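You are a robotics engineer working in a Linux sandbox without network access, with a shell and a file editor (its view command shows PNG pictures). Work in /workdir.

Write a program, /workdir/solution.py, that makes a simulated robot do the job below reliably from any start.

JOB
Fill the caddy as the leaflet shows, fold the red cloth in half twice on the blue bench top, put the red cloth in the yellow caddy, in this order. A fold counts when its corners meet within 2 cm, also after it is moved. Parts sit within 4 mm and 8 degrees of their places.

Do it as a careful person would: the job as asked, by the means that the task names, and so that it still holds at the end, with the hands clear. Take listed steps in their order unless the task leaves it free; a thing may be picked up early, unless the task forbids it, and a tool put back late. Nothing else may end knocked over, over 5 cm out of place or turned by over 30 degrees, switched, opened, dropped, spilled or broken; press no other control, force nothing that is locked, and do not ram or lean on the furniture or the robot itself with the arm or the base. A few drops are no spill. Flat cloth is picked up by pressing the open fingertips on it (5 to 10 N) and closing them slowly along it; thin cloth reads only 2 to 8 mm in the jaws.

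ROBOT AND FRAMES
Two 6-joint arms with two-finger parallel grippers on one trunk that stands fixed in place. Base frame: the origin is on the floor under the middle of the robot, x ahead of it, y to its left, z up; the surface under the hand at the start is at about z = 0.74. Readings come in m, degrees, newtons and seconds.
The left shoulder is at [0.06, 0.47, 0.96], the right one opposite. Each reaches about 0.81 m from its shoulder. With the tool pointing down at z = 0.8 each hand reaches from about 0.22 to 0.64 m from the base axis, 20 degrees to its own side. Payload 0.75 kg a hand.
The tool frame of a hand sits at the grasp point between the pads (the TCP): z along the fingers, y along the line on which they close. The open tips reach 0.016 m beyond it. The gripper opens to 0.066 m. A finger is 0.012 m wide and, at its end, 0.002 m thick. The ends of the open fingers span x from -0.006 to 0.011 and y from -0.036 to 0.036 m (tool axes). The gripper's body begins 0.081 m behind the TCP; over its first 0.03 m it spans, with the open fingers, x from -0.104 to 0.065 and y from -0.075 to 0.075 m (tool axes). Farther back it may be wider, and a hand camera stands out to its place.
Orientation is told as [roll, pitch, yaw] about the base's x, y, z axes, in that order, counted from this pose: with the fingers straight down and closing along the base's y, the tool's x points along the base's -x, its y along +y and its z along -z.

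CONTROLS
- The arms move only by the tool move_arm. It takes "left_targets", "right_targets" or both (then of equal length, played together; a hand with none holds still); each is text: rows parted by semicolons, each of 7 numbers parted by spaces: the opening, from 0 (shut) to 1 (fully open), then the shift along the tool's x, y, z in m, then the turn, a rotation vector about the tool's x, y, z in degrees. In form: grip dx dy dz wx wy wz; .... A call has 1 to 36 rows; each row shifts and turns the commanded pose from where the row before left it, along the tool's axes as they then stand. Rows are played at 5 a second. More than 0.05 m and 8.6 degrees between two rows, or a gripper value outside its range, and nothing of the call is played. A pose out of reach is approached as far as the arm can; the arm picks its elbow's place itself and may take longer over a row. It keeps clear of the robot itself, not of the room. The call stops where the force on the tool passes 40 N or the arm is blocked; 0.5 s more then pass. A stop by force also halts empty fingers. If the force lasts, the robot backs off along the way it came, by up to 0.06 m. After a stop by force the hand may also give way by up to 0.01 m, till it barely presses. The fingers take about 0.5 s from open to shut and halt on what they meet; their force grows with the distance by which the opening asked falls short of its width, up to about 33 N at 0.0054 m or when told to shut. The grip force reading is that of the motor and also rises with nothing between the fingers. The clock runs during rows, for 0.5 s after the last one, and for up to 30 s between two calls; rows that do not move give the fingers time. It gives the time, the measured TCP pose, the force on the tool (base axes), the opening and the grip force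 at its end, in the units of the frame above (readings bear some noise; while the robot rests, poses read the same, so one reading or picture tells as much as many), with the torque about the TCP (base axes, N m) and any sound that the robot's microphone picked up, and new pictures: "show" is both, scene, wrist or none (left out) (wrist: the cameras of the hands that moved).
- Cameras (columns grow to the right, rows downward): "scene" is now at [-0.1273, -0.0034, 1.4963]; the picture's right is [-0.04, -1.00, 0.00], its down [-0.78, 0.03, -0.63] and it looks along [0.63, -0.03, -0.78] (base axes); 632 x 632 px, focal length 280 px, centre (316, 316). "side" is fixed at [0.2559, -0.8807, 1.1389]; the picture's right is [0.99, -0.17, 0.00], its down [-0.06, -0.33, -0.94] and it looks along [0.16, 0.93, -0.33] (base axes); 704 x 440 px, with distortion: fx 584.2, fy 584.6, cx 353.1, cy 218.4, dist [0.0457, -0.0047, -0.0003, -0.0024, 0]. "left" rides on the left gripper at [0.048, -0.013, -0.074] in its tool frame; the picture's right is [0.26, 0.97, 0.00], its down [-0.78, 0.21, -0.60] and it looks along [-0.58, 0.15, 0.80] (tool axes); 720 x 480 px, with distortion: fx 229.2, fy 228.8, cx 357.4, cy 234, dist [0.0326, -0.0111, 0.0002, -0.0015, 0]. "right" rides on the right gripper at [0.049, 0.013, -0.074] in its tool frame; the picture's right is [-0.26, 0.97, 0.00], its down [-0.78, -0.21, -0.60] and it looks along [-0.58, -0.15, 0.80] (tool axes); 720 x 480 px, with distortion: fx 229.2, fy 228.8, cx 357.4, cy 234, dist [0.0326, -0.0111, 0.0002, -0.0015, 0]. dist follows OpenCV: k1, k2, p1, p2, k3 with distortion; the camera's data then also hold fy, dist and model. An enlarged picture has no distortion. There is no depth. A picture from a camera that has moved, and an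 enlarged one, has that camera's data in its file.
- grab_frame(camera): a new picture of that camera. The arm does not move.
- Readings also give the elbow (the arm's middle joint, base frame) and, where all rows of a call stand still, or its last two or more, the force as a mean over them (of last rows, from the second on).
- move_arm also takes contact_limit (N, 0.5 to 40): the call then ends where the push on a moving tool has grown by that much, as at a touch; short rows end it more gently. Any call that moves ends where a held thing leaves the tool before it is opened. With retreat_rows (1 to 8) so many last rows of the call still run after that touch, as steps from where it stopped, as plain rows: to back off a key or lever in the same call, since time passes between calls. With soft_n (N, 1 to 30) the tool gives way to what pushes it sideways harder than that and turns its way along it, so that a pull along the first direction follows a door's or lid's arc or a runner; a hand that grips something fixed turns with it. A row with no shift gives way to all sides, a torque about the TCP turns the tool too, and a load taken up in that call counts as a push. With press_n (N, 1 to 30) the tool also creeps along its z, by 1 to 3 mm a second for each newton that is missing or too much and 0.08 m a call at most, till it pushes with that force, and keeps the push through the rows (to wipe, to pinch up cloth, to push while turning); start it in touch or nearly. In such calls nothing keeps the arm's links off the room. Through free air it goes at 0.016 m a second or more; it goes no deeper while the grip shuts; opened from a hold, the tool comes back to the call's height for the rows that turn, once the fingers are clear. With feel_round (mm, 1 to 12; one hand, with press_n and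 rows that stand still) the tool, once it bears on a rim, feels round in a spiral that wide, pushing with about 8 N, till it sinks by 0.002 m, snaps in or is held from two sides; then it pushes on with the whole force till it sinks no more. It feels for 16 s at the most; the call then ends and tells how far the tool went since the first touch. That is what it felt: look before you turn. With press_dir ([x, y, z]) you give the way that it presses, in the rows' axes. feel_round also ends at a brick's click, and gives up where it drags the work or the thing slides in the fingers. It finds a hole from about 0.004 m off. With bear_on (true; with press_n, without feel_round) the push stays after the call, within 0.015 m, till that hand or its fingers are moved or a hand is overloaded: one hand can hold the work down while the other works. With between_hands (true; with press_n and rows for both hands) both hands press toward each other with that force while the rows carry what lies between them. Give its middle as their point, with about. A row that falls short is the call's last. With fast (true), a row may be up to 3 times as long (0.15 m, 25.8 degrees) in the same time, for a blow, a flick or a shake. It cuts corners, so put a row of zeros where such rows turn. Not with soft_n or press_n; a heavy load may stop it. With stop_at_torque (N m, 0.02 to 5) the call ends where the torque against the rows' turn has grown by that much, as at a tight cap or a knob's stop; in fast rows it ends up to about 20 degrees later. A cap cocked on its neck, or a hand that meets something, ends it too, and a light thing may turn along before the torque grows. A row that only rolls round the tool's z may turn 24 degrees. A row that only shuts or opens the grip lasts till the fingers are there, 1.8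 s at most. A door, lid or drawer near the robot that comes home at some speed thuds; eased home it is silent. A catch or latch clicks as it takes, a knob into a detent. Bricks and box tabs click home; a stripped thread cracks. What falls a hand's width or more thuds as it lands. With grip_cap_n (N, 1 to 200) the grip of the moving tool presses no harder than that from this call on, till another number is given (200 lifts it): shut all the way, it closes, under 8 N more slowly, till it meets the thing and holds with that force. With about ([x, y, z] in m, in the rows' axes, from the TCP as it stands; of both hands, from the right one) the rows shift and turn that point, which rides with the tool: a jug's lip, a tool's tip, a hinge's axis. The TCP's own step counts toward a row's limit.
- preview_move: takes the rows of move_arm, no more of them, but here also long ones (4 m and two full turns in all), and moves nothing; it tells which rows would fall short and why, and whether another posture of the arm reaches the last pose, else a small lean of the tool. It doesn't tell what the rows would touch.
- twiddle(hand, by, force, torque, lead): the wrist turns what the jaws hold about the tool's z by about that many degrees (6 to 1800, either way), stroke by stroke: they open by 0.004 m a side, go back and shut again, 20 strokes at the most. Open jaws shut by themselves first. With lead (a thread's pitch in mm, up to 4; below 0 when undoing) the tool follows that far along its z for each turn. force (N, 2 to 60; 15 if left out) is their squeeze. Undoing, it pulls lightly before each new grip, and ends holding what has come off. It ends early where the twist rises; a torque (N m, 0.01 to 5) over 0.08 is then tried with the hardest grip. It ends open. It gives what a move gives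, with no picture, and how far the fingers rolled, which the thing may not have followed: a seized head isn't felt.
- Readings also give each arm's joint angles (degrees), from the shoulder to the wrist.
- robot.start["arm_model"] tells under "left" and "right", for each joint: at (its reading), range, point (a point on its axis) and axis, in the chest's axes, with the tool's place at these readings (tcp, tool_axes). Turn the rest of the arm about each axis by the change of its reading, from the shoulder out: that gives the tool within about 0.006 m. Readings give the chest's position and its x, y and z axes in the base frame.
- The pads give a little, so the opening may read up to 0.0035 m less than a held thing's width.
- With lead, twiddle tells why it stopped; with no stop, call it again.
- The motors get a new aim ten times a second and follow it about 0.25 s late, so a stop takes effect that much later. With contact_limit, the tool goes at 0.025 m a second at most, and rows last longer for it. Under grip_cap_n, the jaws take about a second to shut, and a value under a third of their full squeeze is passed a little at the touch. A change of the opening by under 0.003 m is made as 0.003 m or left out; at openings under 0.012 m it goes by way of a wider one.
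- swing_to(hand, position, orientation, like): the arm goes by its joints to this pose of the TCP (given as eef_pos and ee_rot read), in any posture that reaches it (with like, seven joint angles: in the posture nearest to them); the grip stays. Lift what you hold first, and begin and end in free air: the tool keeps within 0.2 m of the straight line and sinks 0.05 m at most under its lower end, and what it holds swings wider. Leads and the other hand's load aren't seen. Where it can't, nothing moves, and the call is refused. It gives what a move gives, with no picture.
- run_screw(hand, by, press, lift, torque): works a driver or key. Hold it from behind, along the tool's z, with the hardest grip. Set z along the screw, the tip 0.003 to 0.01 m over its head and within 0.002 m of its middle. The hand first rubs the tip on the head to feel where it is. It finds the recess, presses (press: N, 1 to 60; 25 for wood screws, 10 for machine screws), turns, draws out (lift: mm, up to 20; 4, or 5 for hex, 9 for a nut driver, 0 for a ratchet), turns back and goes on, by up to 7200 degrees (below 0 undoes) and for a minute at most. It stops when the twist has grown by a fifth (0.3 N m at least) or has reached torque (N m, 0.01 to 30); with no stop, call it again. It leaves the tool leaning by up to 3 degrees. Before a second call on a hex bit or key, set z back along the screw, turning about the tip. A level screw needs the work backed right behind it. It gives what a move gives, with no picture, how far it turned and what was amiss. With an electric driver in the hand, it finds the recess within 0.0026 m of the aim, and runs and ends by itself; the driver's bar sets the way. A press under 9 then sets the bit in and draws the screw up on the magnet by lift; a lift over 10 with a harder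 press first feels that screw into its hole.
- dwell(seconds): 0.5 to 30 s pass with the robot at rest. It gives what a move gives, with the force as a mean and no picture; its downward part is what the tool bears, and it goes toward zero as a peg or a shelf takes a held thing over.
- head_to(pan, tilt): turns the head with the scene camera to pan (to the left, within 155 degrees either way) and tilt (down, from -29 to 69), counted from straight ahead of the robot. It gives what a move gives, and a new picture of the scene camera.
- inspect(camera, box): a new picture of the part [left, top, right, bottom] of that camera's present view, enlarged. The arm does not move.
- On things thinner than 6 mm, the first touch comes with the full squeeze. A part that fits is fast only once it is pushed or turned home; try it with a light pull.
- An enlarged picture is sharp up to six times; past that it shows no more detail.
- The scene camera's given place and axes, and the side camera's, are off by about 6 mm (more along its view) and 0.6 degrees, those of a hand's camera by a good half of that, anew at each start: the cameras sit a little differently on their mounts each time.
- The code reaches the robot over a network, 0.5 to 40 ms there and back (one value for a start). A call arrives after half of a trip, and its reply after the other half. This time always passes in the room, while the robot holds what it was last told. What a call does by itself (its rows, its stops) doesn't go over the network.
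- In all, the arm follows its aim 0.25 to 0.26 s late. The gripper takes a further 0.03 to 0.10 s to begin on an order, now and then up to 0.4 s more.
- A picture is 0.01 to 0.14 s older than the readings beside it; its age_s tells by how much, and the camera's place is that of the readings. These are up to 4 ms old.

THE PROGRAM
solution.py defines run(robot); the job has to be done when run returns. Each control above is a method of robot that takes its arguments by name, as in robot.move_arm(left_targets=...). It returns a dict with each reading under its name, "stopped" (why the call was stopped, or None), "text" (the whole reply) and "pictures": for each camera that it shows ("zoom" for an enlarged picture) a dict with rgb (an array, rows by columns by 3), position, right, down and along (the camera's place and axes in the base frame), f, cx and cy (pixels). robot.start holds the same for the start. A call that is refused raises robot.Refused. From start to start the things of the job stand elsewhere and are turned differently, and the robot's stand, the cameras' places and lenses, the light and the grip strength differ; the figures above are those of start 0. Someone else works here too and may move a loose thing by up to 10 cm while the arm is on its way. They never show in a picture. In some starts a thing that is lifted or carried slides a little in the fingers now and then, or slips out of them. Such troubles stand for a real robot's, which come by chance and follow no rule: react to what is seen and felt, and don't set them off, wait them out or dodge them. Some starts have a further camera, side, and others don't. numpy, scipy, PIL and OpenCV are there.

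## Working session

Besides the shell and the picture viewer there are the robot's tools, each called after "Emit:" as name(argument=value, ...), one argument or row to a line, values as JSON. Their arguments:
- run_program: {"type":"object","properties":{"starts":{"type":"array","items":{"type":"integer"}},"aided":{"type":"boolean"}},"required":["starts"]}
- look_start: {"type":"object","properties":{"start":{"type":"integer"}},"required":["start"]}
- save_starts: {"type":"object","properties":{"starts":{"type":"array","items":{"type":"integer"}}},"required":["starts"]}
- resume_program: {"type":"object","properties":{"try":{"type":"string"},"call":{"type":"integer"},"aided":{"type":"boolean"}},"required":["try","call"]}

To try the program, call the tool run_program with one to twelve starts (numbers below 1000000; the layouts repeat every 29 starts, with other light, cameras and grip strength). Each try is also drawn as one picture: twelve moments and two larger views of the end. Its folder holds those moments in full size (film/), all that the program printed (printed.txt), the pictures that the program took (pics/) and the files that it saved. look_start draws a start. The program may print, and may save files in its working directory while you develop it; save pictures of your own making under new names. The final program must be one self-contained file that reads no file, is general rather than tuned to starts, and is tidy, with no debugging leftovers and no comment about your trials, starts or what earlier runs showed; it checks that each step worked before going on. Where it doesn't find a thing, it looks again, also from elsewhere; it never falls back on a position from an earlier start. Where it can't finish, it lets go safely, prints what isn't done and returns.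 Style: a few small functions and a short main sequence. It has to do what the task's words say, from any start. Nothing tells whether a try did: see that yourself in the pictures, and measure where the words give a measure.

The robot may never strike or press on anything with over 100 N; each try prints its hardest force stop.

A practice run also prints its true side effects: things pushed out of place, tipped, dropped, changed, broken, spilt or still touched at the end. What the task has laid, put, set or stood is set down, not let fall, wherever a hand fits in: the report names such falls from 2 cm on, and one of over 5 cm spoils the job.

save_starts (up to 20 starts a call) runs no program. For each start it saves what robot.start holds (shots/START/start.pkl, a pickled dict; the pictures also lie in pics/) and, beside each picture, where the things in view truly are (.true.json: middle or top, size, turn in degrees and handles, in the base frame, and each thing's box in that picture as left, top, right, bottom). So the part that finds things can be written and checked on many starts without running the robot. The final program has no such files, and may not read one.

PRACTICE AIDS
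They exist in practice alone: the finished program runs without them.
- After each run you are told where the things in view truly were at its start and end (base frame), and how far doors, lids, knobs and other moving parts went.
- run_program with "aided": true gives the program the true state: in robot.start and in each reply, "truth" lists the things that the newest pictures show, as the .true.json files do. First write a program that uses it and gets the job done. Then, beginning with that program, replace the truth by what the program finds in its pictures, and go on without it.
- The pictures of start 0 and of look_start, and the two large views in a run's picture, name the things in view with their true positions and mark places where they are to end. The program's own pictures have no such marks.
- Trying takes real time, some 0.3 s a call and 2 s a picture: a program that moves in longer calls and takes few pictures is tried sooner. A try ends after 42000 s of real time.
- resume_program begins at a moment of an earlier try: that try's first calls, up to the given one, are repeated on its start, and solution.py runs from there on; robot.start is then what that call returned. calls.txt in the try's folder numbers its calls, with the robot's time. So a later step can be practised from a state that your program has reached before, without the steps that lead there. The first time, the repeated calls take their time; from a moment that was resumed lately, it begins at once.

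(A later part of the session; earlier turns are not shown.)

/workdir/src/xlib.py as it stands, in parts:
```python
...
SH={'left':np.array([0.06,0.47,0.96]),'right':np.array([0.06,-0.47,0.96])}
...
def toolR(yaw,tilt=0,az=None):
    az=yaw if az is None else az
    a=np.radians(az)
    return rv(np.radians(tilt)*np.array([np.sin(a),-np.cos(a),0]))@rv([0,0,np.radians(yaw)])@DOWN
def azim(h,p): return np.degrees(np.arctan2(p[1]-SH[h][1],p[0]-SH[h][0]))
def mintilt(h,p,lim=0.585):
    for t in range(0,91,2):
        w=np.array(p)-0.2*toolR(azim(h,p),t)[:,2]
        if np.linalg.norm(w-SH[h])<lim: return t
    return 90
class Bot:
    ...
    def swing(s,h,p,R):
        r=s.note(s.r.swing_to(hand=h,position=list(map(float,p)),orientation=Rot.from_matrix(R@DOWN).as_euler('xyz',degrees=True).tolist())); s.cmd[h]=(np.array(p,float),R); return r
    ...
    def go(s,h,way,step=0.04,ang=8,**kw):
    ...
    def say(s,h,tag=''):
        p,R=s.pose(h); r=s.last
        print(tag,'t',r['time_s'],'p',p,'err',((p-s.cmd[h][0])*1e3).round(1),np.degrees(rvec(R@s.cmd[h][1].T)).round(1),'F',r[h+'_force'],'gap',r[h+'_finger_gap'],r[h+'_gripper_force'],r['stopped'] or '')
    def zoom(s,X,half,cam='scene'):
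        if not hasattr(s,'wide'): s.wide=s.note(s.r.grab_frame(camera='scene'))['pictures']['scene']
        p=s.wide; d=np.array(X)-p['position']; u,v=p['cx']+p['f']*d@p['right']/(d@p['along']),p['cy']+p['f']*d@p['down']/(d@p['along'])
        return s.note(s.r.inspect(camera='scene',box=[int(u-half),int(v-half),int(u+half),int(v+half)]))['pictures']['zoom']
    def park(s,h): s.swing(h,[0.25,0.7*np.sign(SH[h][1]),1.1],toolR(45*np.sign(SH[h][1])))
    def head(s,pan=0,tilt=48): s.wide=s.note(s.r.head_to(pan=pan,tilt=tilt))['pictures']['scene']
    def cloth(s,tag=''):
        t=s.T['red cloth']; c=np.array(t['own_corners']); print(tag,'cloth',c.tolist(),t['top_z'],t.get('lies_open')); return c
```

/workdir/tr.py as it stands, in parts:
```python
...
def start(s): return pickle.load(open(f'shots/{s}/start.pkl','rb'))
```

Emit:
run_program(
  starts=[8],
  aided=true,
)

```text
start 8: the program ran to its end; ended at 29 s after 21 calls; force stops 0; side effects: none; picture: runs/005_start8/film.png
truly, at the start (base frame, m): red capped bottle middle [0.301, -0.214, 0.782], turned -134.0 degrees; green capped bottle middle [0.348, 0.022, 0.782], turned -23.0 degrees; blue capped bottle middle [0.331, -0.366, 0.782], turned 43.0 degrees; purple capped bottle middle [0.292, -0.295, 0.782], turned -166.0 degrees; small spirit bottle middle [0.321, -0.09, 0.785], turned 96.0 degrees; thermometer case middle [0.649, 0.074, 0.807], turned -92.0 degrees; black labelling marker middle [0.65, 0.122, 0.807], turned -92.0 degrees; red cloth middle [0.459, 0.298, 0.741], its own corners [[0.291, 0.485, 0.741], [0.32, 0.103, 0.742], [0.618, 0.117, 0.741], [0.589, 0.498, 0.741]], 100% lying open; blue bench top top [0.61, 0.155, 0.74], turned -90.0 degrees; yellow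 caddy top [0.575, -0.189, 0.745], turned -130.0 degrees; pen stand middle [0.65, 0.098, 0.755], turned -92.0 degrees; yellow caddy middle [0.557, -0.21, 0.757], turned -130.0 degrees
truly, at the end (base frame, m): red capped bottle middle [0.301, -0.214, 0.782], turned -134.0 degrees; green capped bottle middle [0.348, 0.022, 0.782], turned -23.0 degrees; blue capped bottle middle [0.331, -0.366, 0.782], turned 43.0 degrees; purple capped bottle middle [0.292, -0.295, 0.782], turned -166.0 degrees; small spirit bottle middle [0.321, -0.09, 0.785], turned 96.0 degrees; thermometer case middle [0.649, 0.074, 0.807], turned -92.0 degrees; black labelling marker middle [0.65, 0.122, 0.807], turned -92.0 degrees; red cloth middle [0.46, 0.297, 0.741], its own corners [[0.296, 0.486, 0.741], [0.32, 0.104, 0.742], [0.618, 0.117, 0.741], [0.59, 0.496, 0.741]], 100% lying open; blue bench top top [0.61, 0.155, 0.74], turned -90.0 degrees; yellow caddy top [0.575, -0.189, 0.745], turned -130.0 degrees; blue cool pack middle [0.36, -0.855, 0.748], turned -6.0 degrees
t_eef_pos: [0.4467, 0.4634, 0.7583]
left_ee_rot: [-0.7, -0.8, 4.2]
left_force: [0.2, 0.4, 1.3]
left_torque: [0.13, -0.25, 0.04]
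left_finger_gap: 0.0459
left_gripper_force: 0.0
left_joint angles: [0.6, 29.1, 0.0, 112.6, 1.1, 37.5, 4.0]
left_elbow: [0.258, 0.4679, 1.1932]
right_eef_pos
press t 11.8 p [0.4497 0.4635 0.7581] err [0. 0. 0.] [0. 0. 0.] F [-5.9, 0.6, 15.3] gap 0.046 0.0 
time_s: 11.8
left_eef_pos: [0.4497, 0.4635, 0.7581]
left_ee_rot: [-0.8, -1.6, 4.5]
left_force: [-5.9, 0.6, 15.3]
left_mean force: [-4.41, 0.3, 9.98]
left_torque: [0.22, 0.43, 0.12]
left_finger_gap: 0.046
left_gripper_force: 0.0
left_joint angles: [0.6, 29.1, 0.0, 112.6, 1.0, 36.7, 4.2]
left_elbow: [
shut t 15.6 p [0.4501 0.4631 0.7576] err [0. 0. 0.] [0. 0. 0.] F [-6.6, 0.7, 9.9] gap 0.0 25.8 
time_s: 15.6
left_eef_pos: [0.4501, 0.4631, 0.7576]
left_ee_rot: [-0.8, -1.6, 4.4]
left_force: [-6.6, 0.7, 9.9]
left_mean force: [-6.02, 0.76, 10.87]
left_torque: [-0.01, -0.13, 0.04]
left_finger_gap: 0.0
left_gripper_force: 25.8
left_joint angles: [0.7, 29.3, 0.0, 112.5, 1.1, 36.7, 4.1]
left_elbow:
 cloth [[0.302, 0.486, 0.741], [0.32, 0.104, 0.742], [0.618, 0.117, 0.741], [0.587, 0.494, 0.741]] 0.754 1.0
lift t 17.1 p [0.4418 0.4554 0.7787] err [ -9.1   2.3 -18.9] [-0.   2.6  0. ] F [-0.7, 1.5, -6.2] gap 0.0 25.9 
 cloth [[0.296, 0.486, 0.741], [0.32, 0.104, 0.742], [0.618, 0.117, 0.741], [0.59, 0.496, 0.741]] 0.744 1.0
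lift t 18.5 p [0.4487 0.4068 0.8387] err [ -5.9   3.5 -19. ] [ 0.3  2.5 -0.1] F [0.3, 0.2, -6.4] gap 0.0 25.6 
 cloth [[0.296, 0.486, 0.741], [0.32, 0.104, 0.742], [0.618, 0.117, 0.741], [0.59, 0.496, 0.741]] 0.744 1.0
lift t 20.3 p [0.4605 0.301  0.8933] err [-2.1  2.4 -4.5] [ 0.2  0.7 -0.1] F [-9.2, 3.5, -0.1] gap 0.0 25.6 
 cloth [[0.296, 0.486, 0.741], [0.32, 0.104, 0.742], [0.618, 0.117, 0.741], [0.59, 0.496, 0.741]] 0.744 1.0
lift t 22.1 p [0.4676 0.2081 0.8517] err [-2.2  4.3 -6.2] [ 0.3  0.7 -0.1] F [-10.2, 6.3, 0.4] gap 0.0 26.1 
 cloth [[0.296, 0.486, 0.741], [0.32, 0.104, 0.742], [0.618, 0.117, 0.741], [0.59, 0.496, 0.741]] 0.744 1.0
lift t 23.9 p [0.4708 0.1348 0.7658] err [-4.7  5.7 -7.2] [ 0.8  1.1 -0.1] F [-10.1, 8.9, 3.6] gap 0.0 25.8 
 cloth [[0.296, 0.486, 0.741], [0.32, 0.104, 0.742], [0.618, 0.117, 0.741], [0.59, 0.496, 0.741]] 0.744 1.0
lift t 26.6 p [0.4689 0.1349 0.8274] err [ -6.6   5.8 -30.6] [2.  2.7 0. ] F [-1.3, -0.4, -6.3] gap 0.033 0.1 
 cloth [[0.296, 0.486, 0.741], [0.32, 0.104, 0.742], [0.618, 0.117, 0.741], [0.59, 0.496, 0.741]] 0.744 1.0
```

```bash
cd /workdir; cat > mont.py <<'E'
import sys,glob,cv2,numpy as np
# usage: mont.py run pattern cols size [first last]
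run,pat,cols,sz=sys.argv[1],sys.argv[2],int(sys.argv[3]),int(sys.argv[4])
fs=sorted(f for p in pat.split(',') for f in glob.glob(f'runs/{run}/pics/*{p}*.png') if '/000_' not in f)
if len(sys.argv)>5: fs=fs[int(sys.argv[5]):int(sys.argv[6])]
ims=[]
for f in fs:
    im=cv2.imread(f); k=sz/im.shape[1]; im=cv2.resize(im,None,fx=k,fy=k,interpolation=cv2.INTER_AREA)
    cv2.putText(im,f.split('/')[-1][:-4],(3,14),0,0.5,(0,255,255),1); ims.append(im)
H=max(i.shape[0] for i in ims); rows=(len(ims)+cols-1)//cols
W=np.zeros((rows*H,cols*sz,3),np.uint8)
for i,im in enumerate(ims): W[(i//cols)*H:(i//cols)*H+im.shape[0],(i%cols)*sz:(i%cols)*sz+im.shape[1]]=im
cv2.imwrite('v/a.png',W); print(len(ims),W.shape)
E
R=$(ls runs|tail -1); cat runs/$R/printed.txt | grep -v '^left_\|^right_\|^time\|^$'; python3 mont.py $R zoom,left 4 400
```

```text
 cloth [[0.291, 0.485, 0.741], [0.32, 0.103, 0.742], [0.618, 0.117, 0.741], [0.589, 0.498, 0.741]] 0.743 1.0
hover t 6.6 p [0.441  0.4629 0.8948] err [-0.9 -3.7  3.8] [-0.7  0.2 -0.2] F [-9.1, -0.5, 0.2] gap 0.046 0.0 
low t 7.8 p [0.4467 0.4639 0.7959] err [ 4.8 -2.7  4.9] [-0.8 -0.4  0.1] F [1.5, 0.2, 4.3] gap 0.046 0.1 
touch t 10.3 p [0.4467 0.4634 0.7583] err [0. 0. 0.] [0. 0. 0.] F [0.2, 0.4, 1.3] gap 0.0459 0.0 stopped in row 5 (left hand): the force on the tool changed by as much as was asked; the commanded pose now lies on the row's line, as far along as the tool got
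press t 11.8 p [0.4497 0.4635 0.7581] err [0. 0. 0.] [0. 0. 0.] F [-5.9, 0.6, 15.3] gap 0.046 0.0 
shut t 15.6 p [0.4501 0.4631 0.7576] err [0. 0. 0.] [0. 0. 0.] F [-6.6, 0.7, 9.9] gap 0.0 25.8 
 cloth [[0.302, 0.486, 0.741], [0.32, 0.104, 0.742], [0.618, 0.117, 0.741], [0.587, 0.494, 0.741]] 0.754 1.0
lift t 17.1 p [0.4418 0.4554 0.7787] err [ -9.1   2.3 -18.9] [-0.   2.6  0. ] F [-0.7, 1.5, -6.2] gap 0.0 25.9 
 cloth [[0.296, 0.486, 0.741], [0.32, 0.104, 0.742], [0.618, 0.117, 0.741], [0.59, 0.496, 0.741]] 0.744 1.0
lift t 18.5 p [0.4487 0.4068 0.8387] err [ -5.9   3.5 -19. ] [ 0.3  2.5 -0.1] F [0.3, 0.2, -6.4] gap 0.0 25.6 
 cloth [[0.296, 0.486, 0.741], [0.32, 0.104, 0.742], [0.618, 0.117, 0.741], [0.59, 0.496, 0.741]] 0.744 1.0
lift t 20.3 p [0.4605 0.301  0.8933] err [-2.1  2.4 -4.5] [ 0.2  0.7 -0.1] F [-9.2, 3.5, -0.1] gap 0.0 25.6 
 cloth [[0.296, 0.486, 0.741], [0.32, 0.104, 0.742], [0.618, 0.117, 0.741], [0.59, 0.496, 0.741]] 0.744 1.0
lift t 22.1 p [0.4676 0.2081 0.8517] err [-2.2  4.3 -6.2] [ 0.3  0.7 -0.1] F [-10.2, 6.3, 0.4] gap 0.0 26.1 
 cloth [[0.296, 0.486, 0.741], [0.32, 0.104, 0.742], [0.618, 0.117, 0.741], [0.59, 0.496, 0.741]] 0.744 1.0
lift t 23.9 p [0.4708 0.1348 0.7658] err [-4.7  5.7 -7.2] [ 0.8  1.1 -0.1] F [-10.1, 8.9, 3.6] gap 0.0 25.8 
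 cloth [[0.296, 0.486, 0.741], [0.32, 0.104, 0.742], [0.618, 0.117, 0.741], [0.59, 0.496, 0.741]] 0.744 1.0
lift t 26.6 p [0.4689 0.1349 0.8274] err [ -6.6   5.8 -30.6] [2.  2.7 0. ] F [-1.3, -0.4, -6.3] gap 0.033 0.1 
 cloth [[0.296, 0.486, 0.741], [0.32, 0.104, 0.742], [0.618, 0.117, 0.741], [0.59, 0.496, 0.741]] 0.744 1.0
10 (1200, 1600, 3)
```

View /workdir/v/a.png

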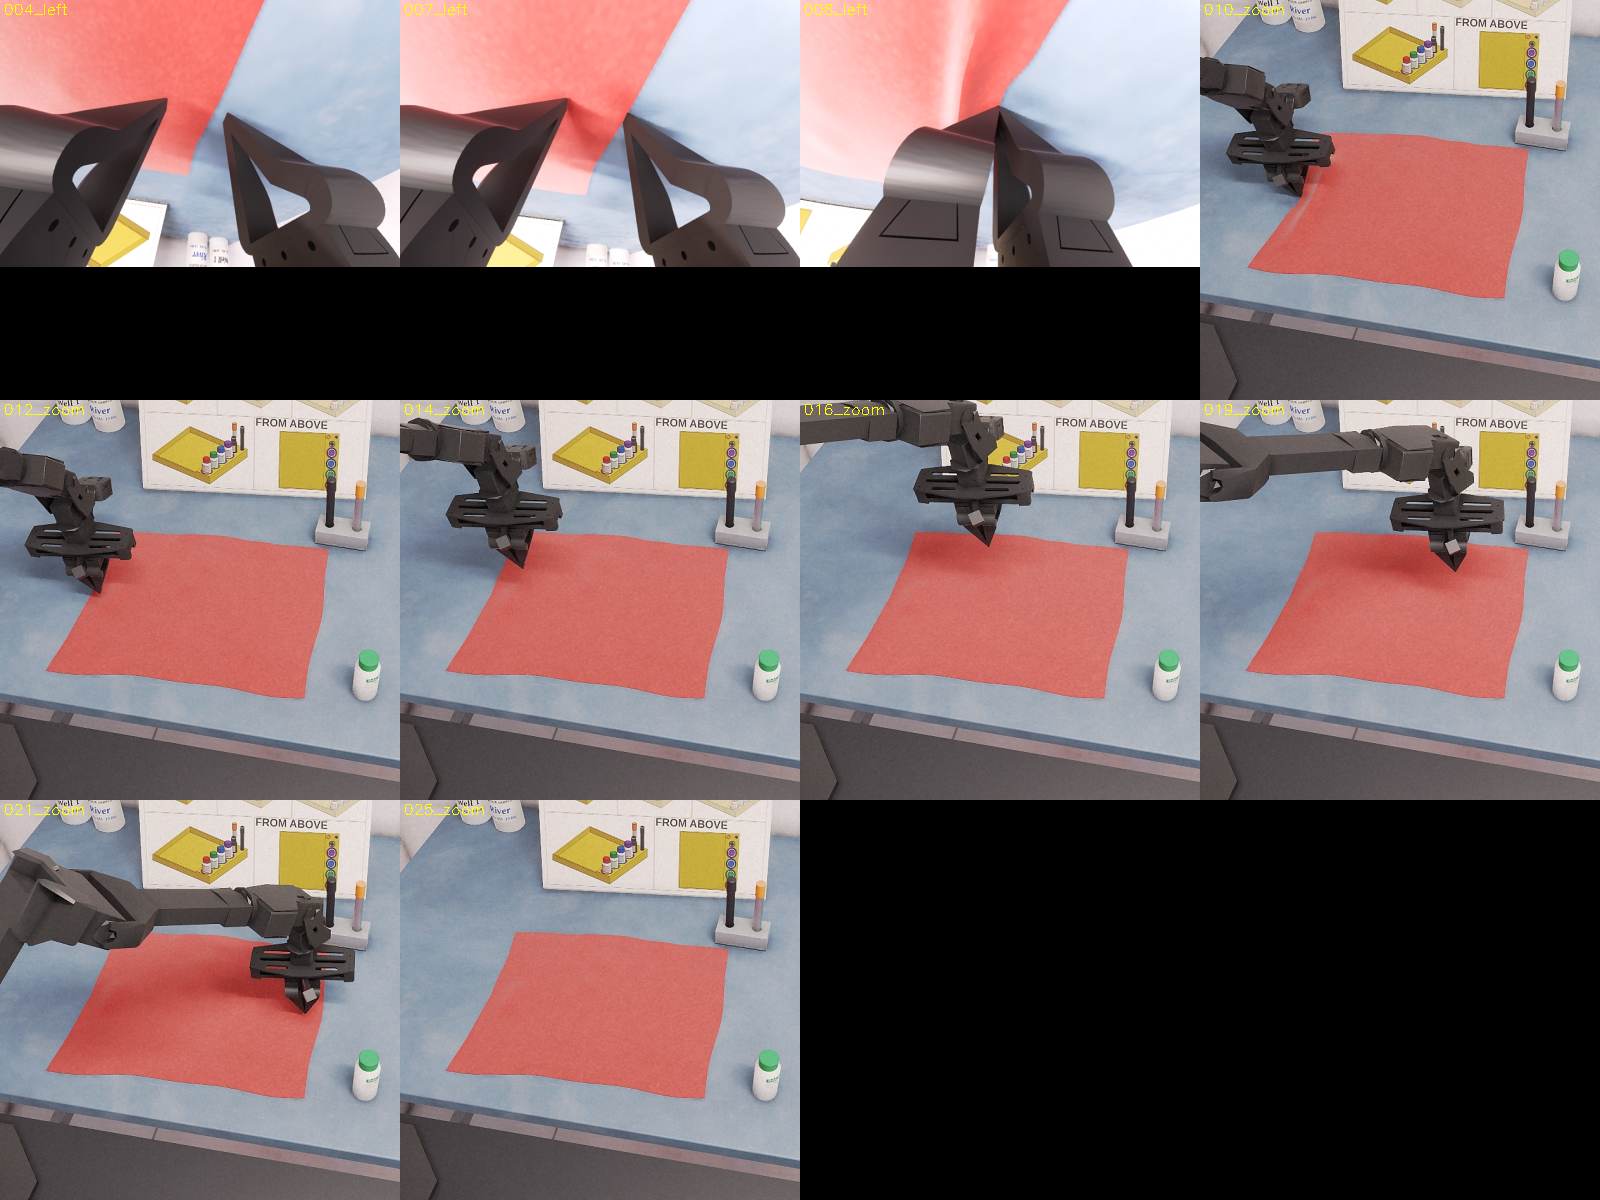

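```bash
cd /workdir; cat > src/e2.py <<'E'
def pinch(b,h,g,R,op,n=7,steps=10):
    b.swing(h,g+[0,0,0.12],R); b.go(h,[(None,None,op)])
    b.go(h,[(g+[0,0,0.035],R)])
    b.go(h,[(g+[0,0,-0.01],R)],step=0.01,contact_limit=5)
    b.go(h,[(None,None,op)]*3,press_n=n); b.say(h,'press')
    b.go(h,[(None,None,x) for x in np.linspace(op,0,steps+1)[1:]]+[(None,None,0)]*2,press_n=n,show='wrist'); b.say(h,'shut')
def run(robot):
    b=Bot(robot); h='left'
    b.park('right'); b.head(10,50)
    P=np.array([0.45,0.35,0.9]); R=toolR(0)
    b.swing(h,P,R); b.say(h,'swing')
    for d in [(0,0,0),(0,0,-.04),(0,0,0),(0,0,.085),(0,0,0),(0,0,-.003),(0,0,-.003),(0,0,-.003),(0,0,-.003),(0,0,-.003),(0,0,-.003),(0,0,-.05),(0,.04,0),(0,-.002,0),(0,-.002,0),(0,-.002,0),(0,-.002,0),(0,-.002,0),(0,-.002,0),(.04,0,0),(-.002,0,0),(-.002,0,0),(-.002,0,0),(-.002,0,0),(-.002,0,0),(-.002,0,0),(-.04,0,0)]:
        P=P+d; b.go(h,[(P,R)],step=0.02); b.say(h,str(d))
    for var in range(4):
        b.park(h); b.zoom([.45,.3,.74],90); c=b.cloth(); mid=c.mean(0)
        A=(c[0]+c[3])/2; B=(c[1]+c[2])/2; u=(B-A)/np.linalg.norm(B-A)
        yaw=np.degrees(np.arctan2(u[1],u[0]))+90
        dy,ins,op=[(0,0.04,0.7),(-90,0.02,0.7),(-90,0.015,0.4),(0,0.05,1)][var]
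        R=toolR(yaw+dy); g=A+u*ins
        pinch(b,h,g,R,op)
        p=b.cmd[h][0]
        b.go(h,[(p+[0,0,0.12]+u*0.05,)],step=0.02); b.say(h,'lift'); b.zoom(mid,90); b.cloth()
        b.go(h,[(p+[0,0,0.02],)],step=0.02); b.go(h,[(None,None,op)]*3+[(p+[0,0,0.1],)])
E
cat src/xlib.py src/e2.py > solution.py
```

```text
(no output)
```

Emit:
run_program(
  starts=[8],
  aided=true,
)

```text
start 8: the program ran to its end; ended at 113 s after 78 calls; force stops 0; side effects: none; picture: runs/006_start8/film.png
truly, at the start (base frame, m): red capped bottle middle [0.301, -0.214, 0.782], turned -134.0 degrees; green capped bottle middle [0.348, 0.022, 0.782], turned -23.0 degrees; blue capped bottle middle [0.331, -0.366, 0.782], turned 43.0 degrees; purple capped bottle middle [0.292, -0.295, 0.782], turned -166.0 degrees; small spirit bottle middle [0.321, -0.09, 0.785], turned 96.0 degrees; thermometer case middle [0.649, 0.074, 0.807], turned -92.0 degrees; black labelling marker middle [0.65, 0.122, 0.807], turned -92.0 degrees; red cloth middle [0.459, 0.298, 0.741], its own corners [[0.291, 0.485, 0.741], [0.32, 0.103, 0.742], [0.618, 0.117, 0.741], [0.589, 0.498, 0.741]], 100% lying open; blue bench top top [0.61, 0.155, 0.74], turned -90.0 degrees; yellow caddy top [0.575, -0.189, 0.745], turned -130.0 degrees; pen stand middle [0.65, 0.098, 0.755], turned -92.0 degrees; yellow caddy middle [0.557, -0.21, 0.757], turned -130.0 degrees
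truly, at the end (base frame, m): red capped bottle middle [0.301, -0.214, 0.782], turned -134.0 degrees; green capped bottle middle [0.348, 0.022, 0.782], turned -23.0 degrees; blue capped bottle middle [0.331, -0.366, 0.782], turned 43.0 degrees; purple capped bottle middle [0.292, -0.295, 0.782], turned -166.0 degrees; small spirit bottle middle [0.321, -0.09, 0.785], turned 96.0 degrees; thermometer case middle [0.649, 0.074, 0.807], turned -92.0 degrees; black labelling marker middle [0.65, 0.122, 0.807], turned -92.0 degrees; red cloth middle [0.474, 0.3, 0.744], its own corners [[0.433, 0.463, 0.741], [0.322, 0.128, 0.742], [0.62, 0.117, 0.741], [0.51, 0.443, 0.741]], 85% lying open; blue bench top top [0.61, 0.155, 0.74], turned -90.0 degrees; yellow caddy top [0.575, -0.189, 0.745], turned -130.0 degrees; leaflet middle [0.83, 0.29, 0.873], turned -84.0 degrees; blue cool pack middle [0.36, -0.855, 0.748], turned -6.0 degrees; pen stand middle [0.65, 0.098, 0.755], turned -92.0 degrees
-2.0, 0.8] gap 0.066 0.0 
(-0.002, 0, 0) t 25.9 p [0.4776 0.3795 0.8642] err [ -2.4   1.5 -12.8] [0.4 1.8 0.2] F [9.9, -2.0, -0.3] gap 0.066 0.2 
(-0.002, 0, 0) t 26.6 p [0.4751 0.3789 0.8625] err [ -2.9   0.9 -14.5] [0.4 2.1 0.1] F [11.4, -1.8, -1.8] gap 0.066 0.0 
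(-0.04, 0, 0) t 27.5 p [0.4353 0.3792 0.8638] err [ -2.7   1.2 -13.2] [0.5 2.1 0.1] F [10.4, -1.1, -3.6] gap 0.066 0.0 
 cloth [[0.291, 0.485, 0.741], [0.32, 0.103, 0.742], [0.618, 0.117, 0.741], [0.589, 0.498, 0.741]] 0.743 1.0
press t 36.2 p [0.4432 0.4524 0.7576] err [0. 0. 0.] [0. 0. 0.] F [2.3, -0.8, 14.8] gap 0.046 0.3 
shut t 39.6 p [0.4437 0.4524 0.7575] err [0. 0. 0.] [0. 0. 0.] F [0.3, 1.6, 12.2] gap 0.0 26.0 
lift t 41.5 p [0.4405 0.4042 0.8577] err [ -7.    1.7 -19.9] [ 0.5  2.5 -0.1] F [0.1, 0.8, -6.3] gap 0.0 26.5 
 cloth [[0.292, 0.48, 0.741], [0.32, 0.103, 0.742], [0.618, 0.117, 0.741], [0.584, 0.496, 0.741]] 0.743 1.0
 cloth [[0.292, 0.48, 0.741], [0.32, 0.103, 0.742], [0.618, 0.117, 0.741], [0.584, 0.496, 0.741]] 0.743 1.0
press t 54.2 p [0.4397 0.4695 0.7577] err [0. 0. 0.] [0. 0. 0.] F [-8.3, 0.7, 13.7] gap 0.0462 1.1 
shut t 58.8 p [0.4402 0.4695 0.7574] err [0. 0. 0.] [0. 0. 0.] F [-2.4, 0.2, 12.8] gap 0.0 25.7 
lift t 60.7 p [0.4384 0.4222 0.8582] err [ -5.9   2.5 -19.3] [ 0.4  2.5 -0.1] F [0.1, 0.5, -5.8] gap 0.0 25.8 
 cloth [[0.313, 0.492, 0.741], [0.317, 0.111, 0.742], [0.616, 0.11, 0.741], [0.604, 0.489, 0.741]] 0.744 1.0
 cloth [[0.313, 0.492, 0.741], [0.317, 0.111, 0.742], [0.616, 0.11, 0.741], [0.604, 0.489, 0.741]] 0.744 1.0
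press t 73.4 p [0.4611 0.4755 0.7579] err [0. 0. 0.] [0. 0. 0.] F [-6.1, -0.2, 12.6] gap 0.0262 0.8 
shut t 83.5 p [0.4643 0.4758 0.7574] err [0. 0. 0.] [0. 0. 0.] F [-4.3, -0.5, 11.9] gap 0.002 0.1 
lift t 85.5 p [0.4583 0.4277 0.8569] err [ -7.1   1.9 -20.6] [ 0.2  2.9 -0.2] F [0.4, 0.5, -6.7] gap 0.0 24.9 
 cloth [[0.326, 0.497, 0.741], [0.316, 0.117, 0.742], [0.614, 0.104, 0.741], [0.618, 0.483, 0.741]] 0.744 1.0
 cloth [[0.326, 0.497, 0.741], [0.316, 0.117, 0.742], [0.614, 0.104, 0.741], [0.618, 0.483, 0.741]] 0.744 1.0
press t 98.0 p [0.4728 0.4398 0.7583] err [0. 0. 0.] [0. 0. 0.] F [-5.8, 1.2, 9.7] gap 0.066 0.0 
shut t 106.5 p [0.4755 0.4402 0.7577] err [0. 0. 0.] [0. 0. 0.] F [-6.7, 1.1, 10.8] gap 0.0085 24.2 
lift t 108.5 p [0.4663 0.3922 0.8545] err [ -8.3   2.  -23.3] [ 0.4  3.1 -0. ] F [-0.2, 0.6, -5.9] gap 0.0026 3.8 
 cloth [[0.451, 0.448, 0.769], [0.321, 0.124, 0.742], [0.619, 0.114, 0.741], [0.505, 0.442, 0.741]] 0.853 0.79
```

```bash
cd /workdir; R=$(ls runs|tail -1); head -32 runs/$R/printed.txt; python3 mont.py $R zoom,left 6 320
```

```text
swing t 5.5 p [0.4471 0.3495 0.8853] err [ -2.9  -0.5 -14.7] [0.8 2.2 0.2] F [11.3, -4.4, -2.2] gap 0.066 0.0 
(0, 0, 0) t 6.2 p [0.4472 0.3502 0.8851] err [ -2.8   0.2 -14.9] [0.7 2.1 0.2] F [11.3, -4.2, -1.0] gap 0.066 0.1 
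(0, 0, -0.04) t 7.2 p [0.4497 0.3507 0.8598] err [-0.3  0.7 -0.2] [0.1 0.2 0.2] F [0.8, -1.8, 3.6] gap 0.066 0.2 
(0, 0, 0) t 7.9 p [0.4497 0.3508 0.8593] err [-0.3  0.8 -0.7] [0.1 0.2 0.2] F [1.5, -1.4, 4.5] gap 0.066 0.2 
(0, 0, 0.085) t 9.5 p [0.4476 0.3513 0.9258] err [ -2.4   1.3 -19.2] [0.8 2.4 0.2] F [0.2, -0.2, -7.0] gap 0.066 0.0 
(0, 0, 0) t 10.2 p [0.4477 0.3512 0.9265] err [ -2.3   1.2 -18.5] [0.7 2.4 0.2] F [0.3, -0.4, -6.7] gap 0.066 0.0 
(0, 0, -0.003) t 11.0 p [0.4478 0.3512 0.9268] err [ -2.2   1.2 -15.2] [0.7 2.4 0.2] F [3.9, -0.5, -2.8] gap 0.066 0.1 
(0, 0, -0.003) t 11.7 p [0.4491 0.3507 0.9268] err [ -0.9   0.7 -12.2] [0.6 1.9 0.2] F [9.1, -3.3, -0.1] gap 0.066 0.1 
(0, 0, -0.003) t 12.4 p [0.4493 0.3511 0.9251] err [ -0.7   1.1 -10.9] [0.5 1.7 0.2] F [9.0, -3.5, 1.6] gap 0.066 0.0 
(0, 0, -0.003) t 13.2 p [0.4496 0.3509 0.9238] err [-0.4  0.9 -9.2] [0.4 1.4 0.2] F [8.4, -2.0, 0.7] gap 0.066 0.0 
(0, 0, -0.003) t 13.9 p [0.4485 0.3512 0.921 ] err [-1.5  1.2 -9. ] [0.4 1.4 0.2] F [6.7, -1.6, 0.9] gap 0.066 0.0 
(0, 0, -0.003) t 14.7 p [0.4494 0.351  0.9202] err [-0.6  1.  -6.8] [0.3 1.  0.2] F [5.6, -1.7, 2.6] gap 0.066 0.2 
(0, 0, -0.05) t 15.8 p [0.4487 0.3508 0.877 ] err [-1.3  0.8  0. ] [0.1 0.3 0.2] F [1.1, -0.6, 3.9] gap 0.066 0.1 
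(0, 0.04, 0) t 16.8 p [0.4467 0.3887 0.8668] err [ -3.3  -1.3 -10.2] [0.4 1.8 0.2] F [9.7, -2.4, -2.2] gap 0.066 0.2 
(0, -0.002, 0) t 17.5 p [0.4465 0.3891 0.8663] err [ -3.5   1.1 -10.7] [0.4 1.7 0.2] F [8.5, -1.6, -0.5] gap 0.066 0.0 
(0, -0.002, 0) t 18.2 p [0.4463 0.3879 0.8662] err [ -3.7   1.9 -10.8] [0.4 1.7 0.1] F [6.3, -0.9, -1.4] gap 0.066 0.1 
(0, -0.002, 0) t 19.0 p [0.4458 0.3866 0.8665] err [ -4.2   2.6 -10.5] [0.4 1.7 0.1] F [5.3, -0.4, -0.7] gap 0.066 0.0 
(0, -0.002, 0) t 19.7 p [0.4453 0.3843 0.8664] err [ -4.7   2.3 -10.6] [0.4 1.7 0.1] F [3.3, 0.2, -0.5] gap 0.066 0.1 
(0, -0.002, 0) t 20.5 p [0.445  0.3825 0.8666] err [ -5.    2.5 -10.4] [0.4 1.6 0.1] F [3.2, -1.0, -0.2] gap 0.066 0.2 
(0, -0.002, 0) t 21.2 p [0.4449 0.3807 0.8665] err [ -5.1   2.7 -10.5] [0.4 1.6 0.1] F [-2.0, 1.1, -1.6] gap 0.066 0.1 
(0.04, 0, 0) t 22.1 p [0.4844 0.3779 0.8707] err [-5.6 -0.1 -6.3] [0.1 0.7 0.2] F [-10.5, 1.1, -0.2] gap 0.066 0.1 
(-0.002, 0, 0) t 22.9 p [0.485  0.378  0.8705] err [-3.   0.  -6.5] [0.1 0.7 0.2] F [-1.9, -0.1, 0.9] gap 0.066 0.1 
(-0.002, 0, 0) t 23.6 p [0.4847 0.3781 0.8703] err [-1.3  0.1 -6.7] [0.1 0.7 0.2] F [4.2, -0.6, 2.0] gap 0.066 0.1 
(-0.002, 0, 0) t 24.4 p [0.4815 0.3788 0.8676] err [-2.5  0.8 -9.4] [0.3 1.3 0.2] F [8.3, -1.7, 1.7] gap 0.066 0.0 
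(-0.002, 0, 0) t 25.1 p [0.4792 0.3792 0.8659] err [ -2.8   1.2 -11.1] [0.3 1.5 0.2] F [7.3, -2.0, 0.8] gap 0.066 0.0 
(-0.002, 0, 0) t 25.9 p [0.4776 0.3795 0.8642] err [ -2.4   1.5 -12.8] [0.4 1.8 0.2] F [9.9, -2.0, -0.3] gap 0.066 0.2 
(-0.002, 0, 0) t 26.6 p [0.4751 0.3789 0.8625] err [ -2.9   0.9 -14.5] [0.4 2.1 0.1] F [11.4, -1.8, -1.8] gap 0.066 0.0 
(-0.04, 0, 0) t 27.5 p [0.4353 0.3792 0.8638] err [ -2.7   1.2 -13.2] [0.5 2.1 0.1] F [10.4, -1.1, -3.6] gap 0.066 0.0 
 cloth [[0.291, 0.485, 0.741], [0.32, 0.103, 0.742], [0.618, 0.117, 0.741], [0.589, 0.498, 0.741]] 0.743 1.0
press t 36.2 p [0.4432 0.4524 0.7576] err [0. 0. 0.] [0. 0. 0.] F [2.3, -0.8, 14.8] gap 0.046 0.3 
shut t 39.6 p [0.4437 0.4524 0.7575] err [0. 0. 0.] [0. 0. 0.] F [0.3, 1.6, 12.2] gap 0.0 26.0 
lift t 41.5 p [0.4405 0.4042 0.8577] err [ -7.    1.7 -19.9] [ 0.5  2.5 -0.1] F [0.1, 0.8, -6.3] gap 0.0 26.5 
12 (640, 1920, 3)
```

View /workdir/v/a.png

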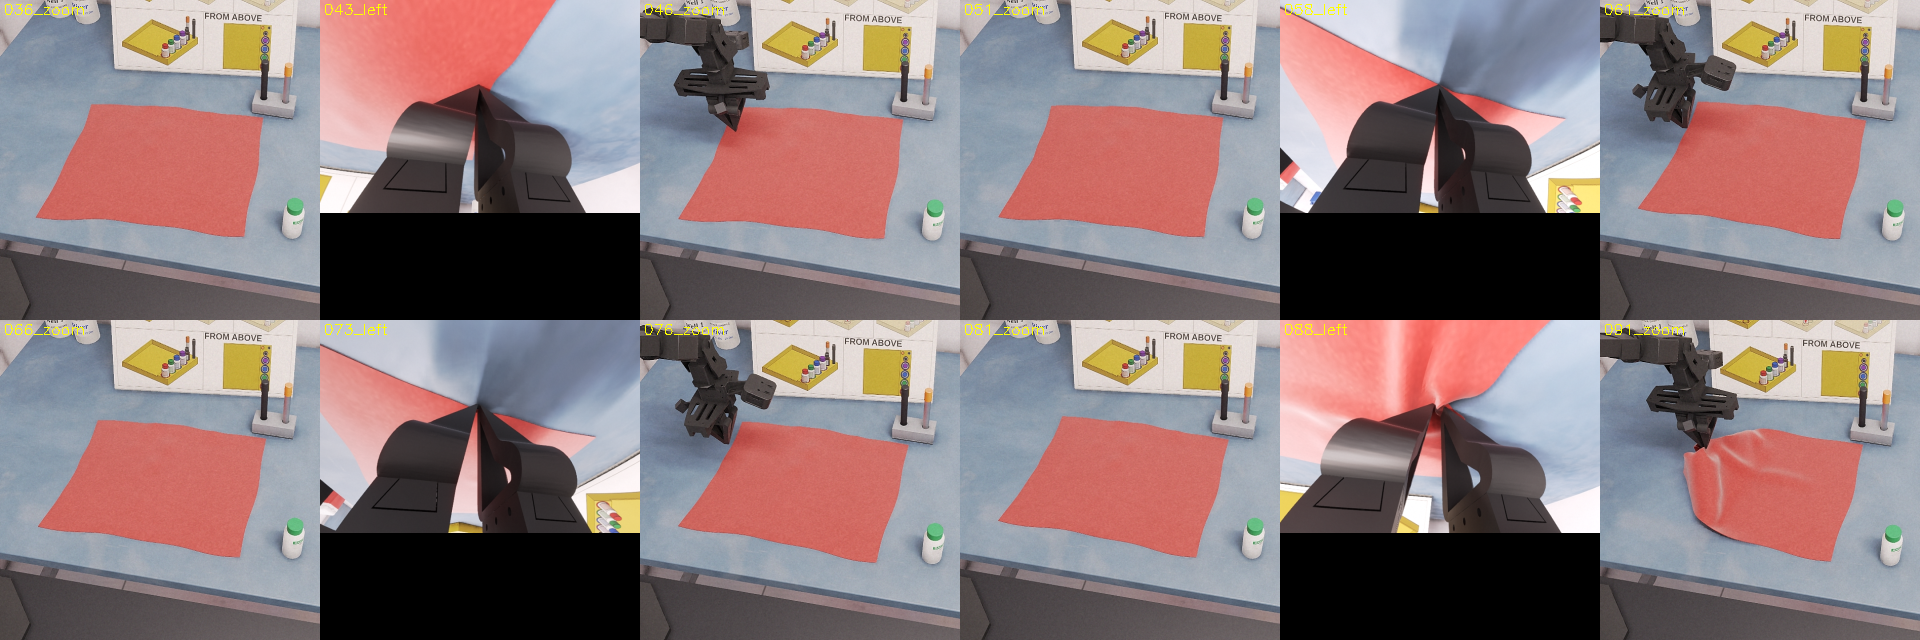

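```bash
cd /workdir; pip list 2>/dev/null | head -30; which gcc cc g++; python3 - <<'E'
import pickle,cv2,numpy as np
d=pickle.load(open('runs/004_start17/d.pkl','rb')); p=d['caddy']; t=d['T']['yellow caddy']
def warp(p,t,z):
    a=np.radians(t['yaw']); c=np.array(t['centre'])
    g=np.mgrid[-150:150:1/3,-150:150:1/3]/1000
    X=np.stack([c[0]+g[1]*np.cos(a)+g[0]*np.sin(a),c[1]+g[1]*np.sin(a)-g[0]*np.cos(a),0*g[0]+z],-1)-p['position']
    w=X@p['along']; u=p['cx']+p['f']*(X@p['right'])/w; v=p['cy']+p['f']*(X@p['down'])/w
    return cv2.remap(p['rgb'],u.astype('f4'),v.astype('f4'),cv2.INTER_CUBIC)
im=warp(p,t,0.774)
d=pickle.load(open('runs/004_start21/d.pkl','rb')); im2=warp(d['caddy'],d['T']['yellow caddy'],0.774)
cv2.imwrite('v/a.png',np.hstack([im,im2])[...,::-1])
E
```

```text
which: no gcc in (/usr/local/sbin:/usr/local/bin:/usr/sbin:/usr/bin:/sbin:/bin)
which: no cc in (/usr/local/sbin:/usr/local/bin:/usr/sbin:/usr/bin:/sbin:/bin)
which: no g++ in (/usr/local/sbin:/usr/local/bin:/usr/sbin:/usr/bin:/sbin:/bin)
```

View /workdir/v/a.png

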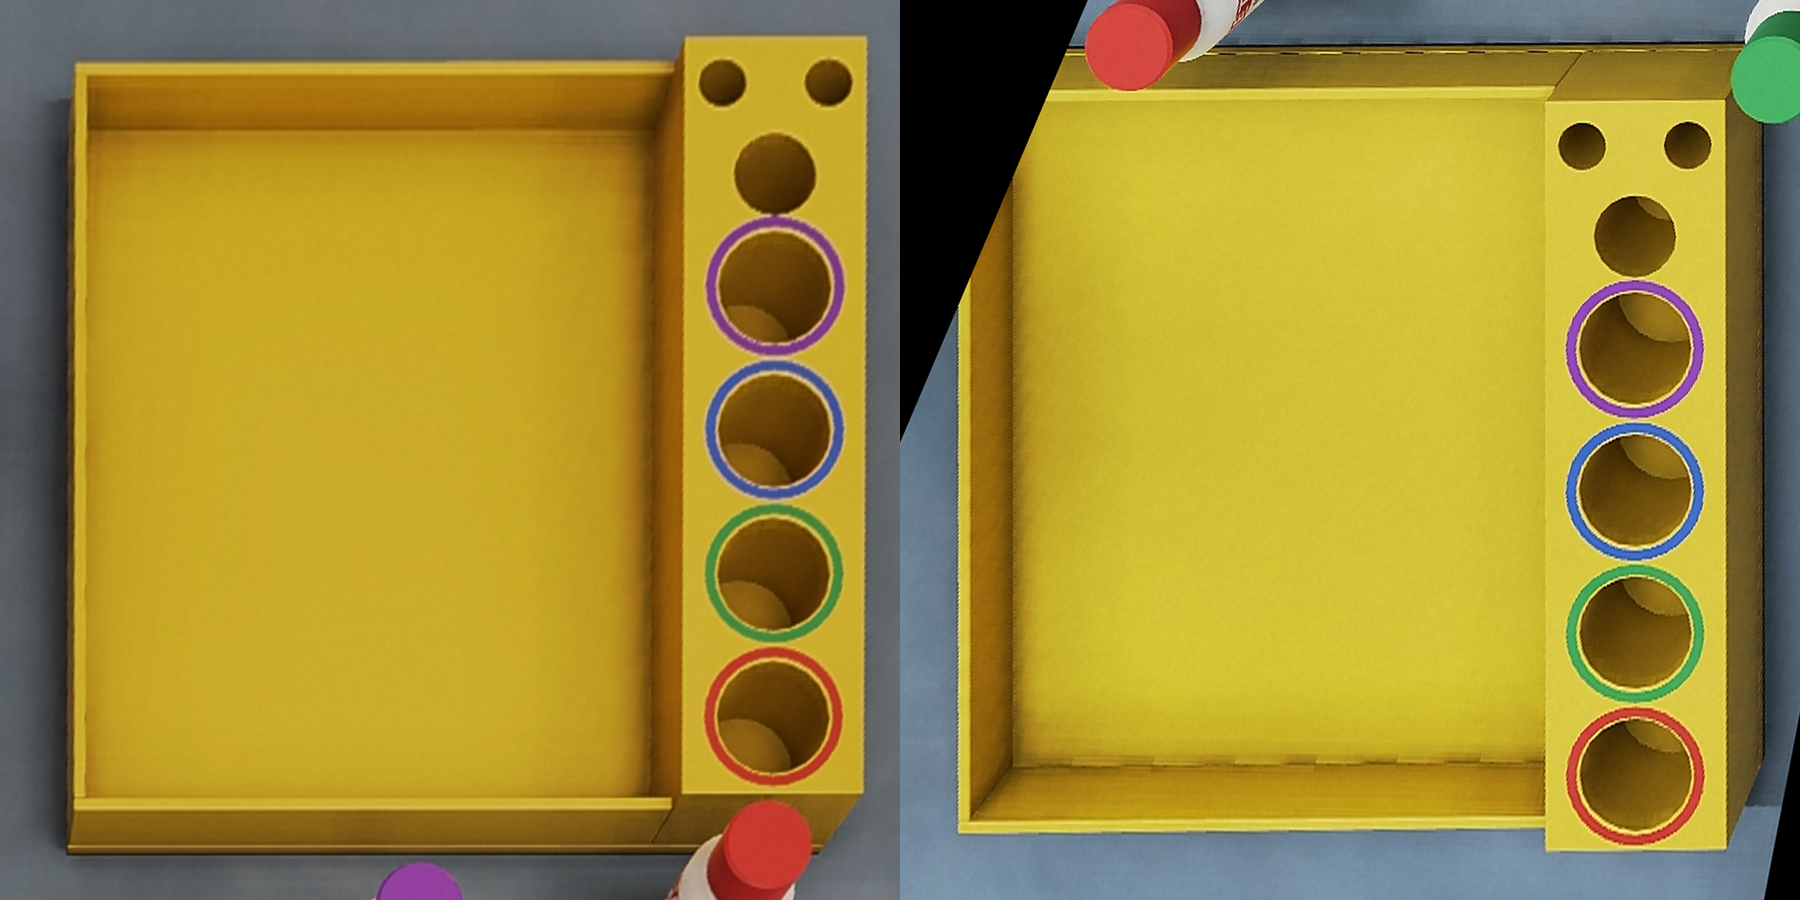

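```bash
cd /workdir; cat > src/e3.py <<'E'
def run(robot):
    b=Bot(robot); rng=np.random.default_rng(1); out={'obs':[],'model':robot.start['arm_model']}
    b.park('right'); b.park('left'); b.head(0,48)
    C=np.array(b.T['yellow caddy']['centre']); out['T']=dict(b.T)
    out['scene']=b.zoom(C,56)
    for h in ['right','left']:
        if np.linalg.norm((C-SH[h])[:2])>0.8: continue
        for i in range(26):
            for _ in range(100):
                p=C+[rng.uniform(-.12,.06),rng.uniform(-.1,.1),0]; p[2]=rng.uniform(0.92,1.0)
                t=mintilt(h,p,0.575)
                if t<=35: break
            else: continue
            t=max(t,rng.choice([0,0,0,15,30])); az=azim(h,p)
            yaw=az+(rng.uniform(-100,100) if t<10 else rng.uniform(-20,20))
            R=toolR(yaw,t,az if t<10 else yaw)
            try:
                if i==0: b.swing(h,p+[0,0,0.05],R)
                r=b.go(h,[(p,R)],show='wrist')
            except robot.Refused as e: print(e); continue
            out['obs'].append((h,r['pictures'][h],{k:v for k,v in r.items() if k not in('pictures','truth','text')},b.cmd[h]))
            if i%9==0:
                for d in [(0,.012,0),(0,-.012,0),(0,0,.03),(0,0,-.03)]:
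                    p=p+d; r=b.go(h,[(p,R)],show='wrist')
                    out['obs'].append((h,r['pictures'][h],{k:v for k,v in r.items() if k not in('pictures','truth','text')},b.cmd[h]))
        b.go(h,[(p+[0,0,0.05],R)])
        b.park(h)
    out['log']=b.log
    pickle.dump(out,open('d.pkl','wb'))
E
cat src/xlib.py src/e3.py > solution.py
```

```text
(no output)
```

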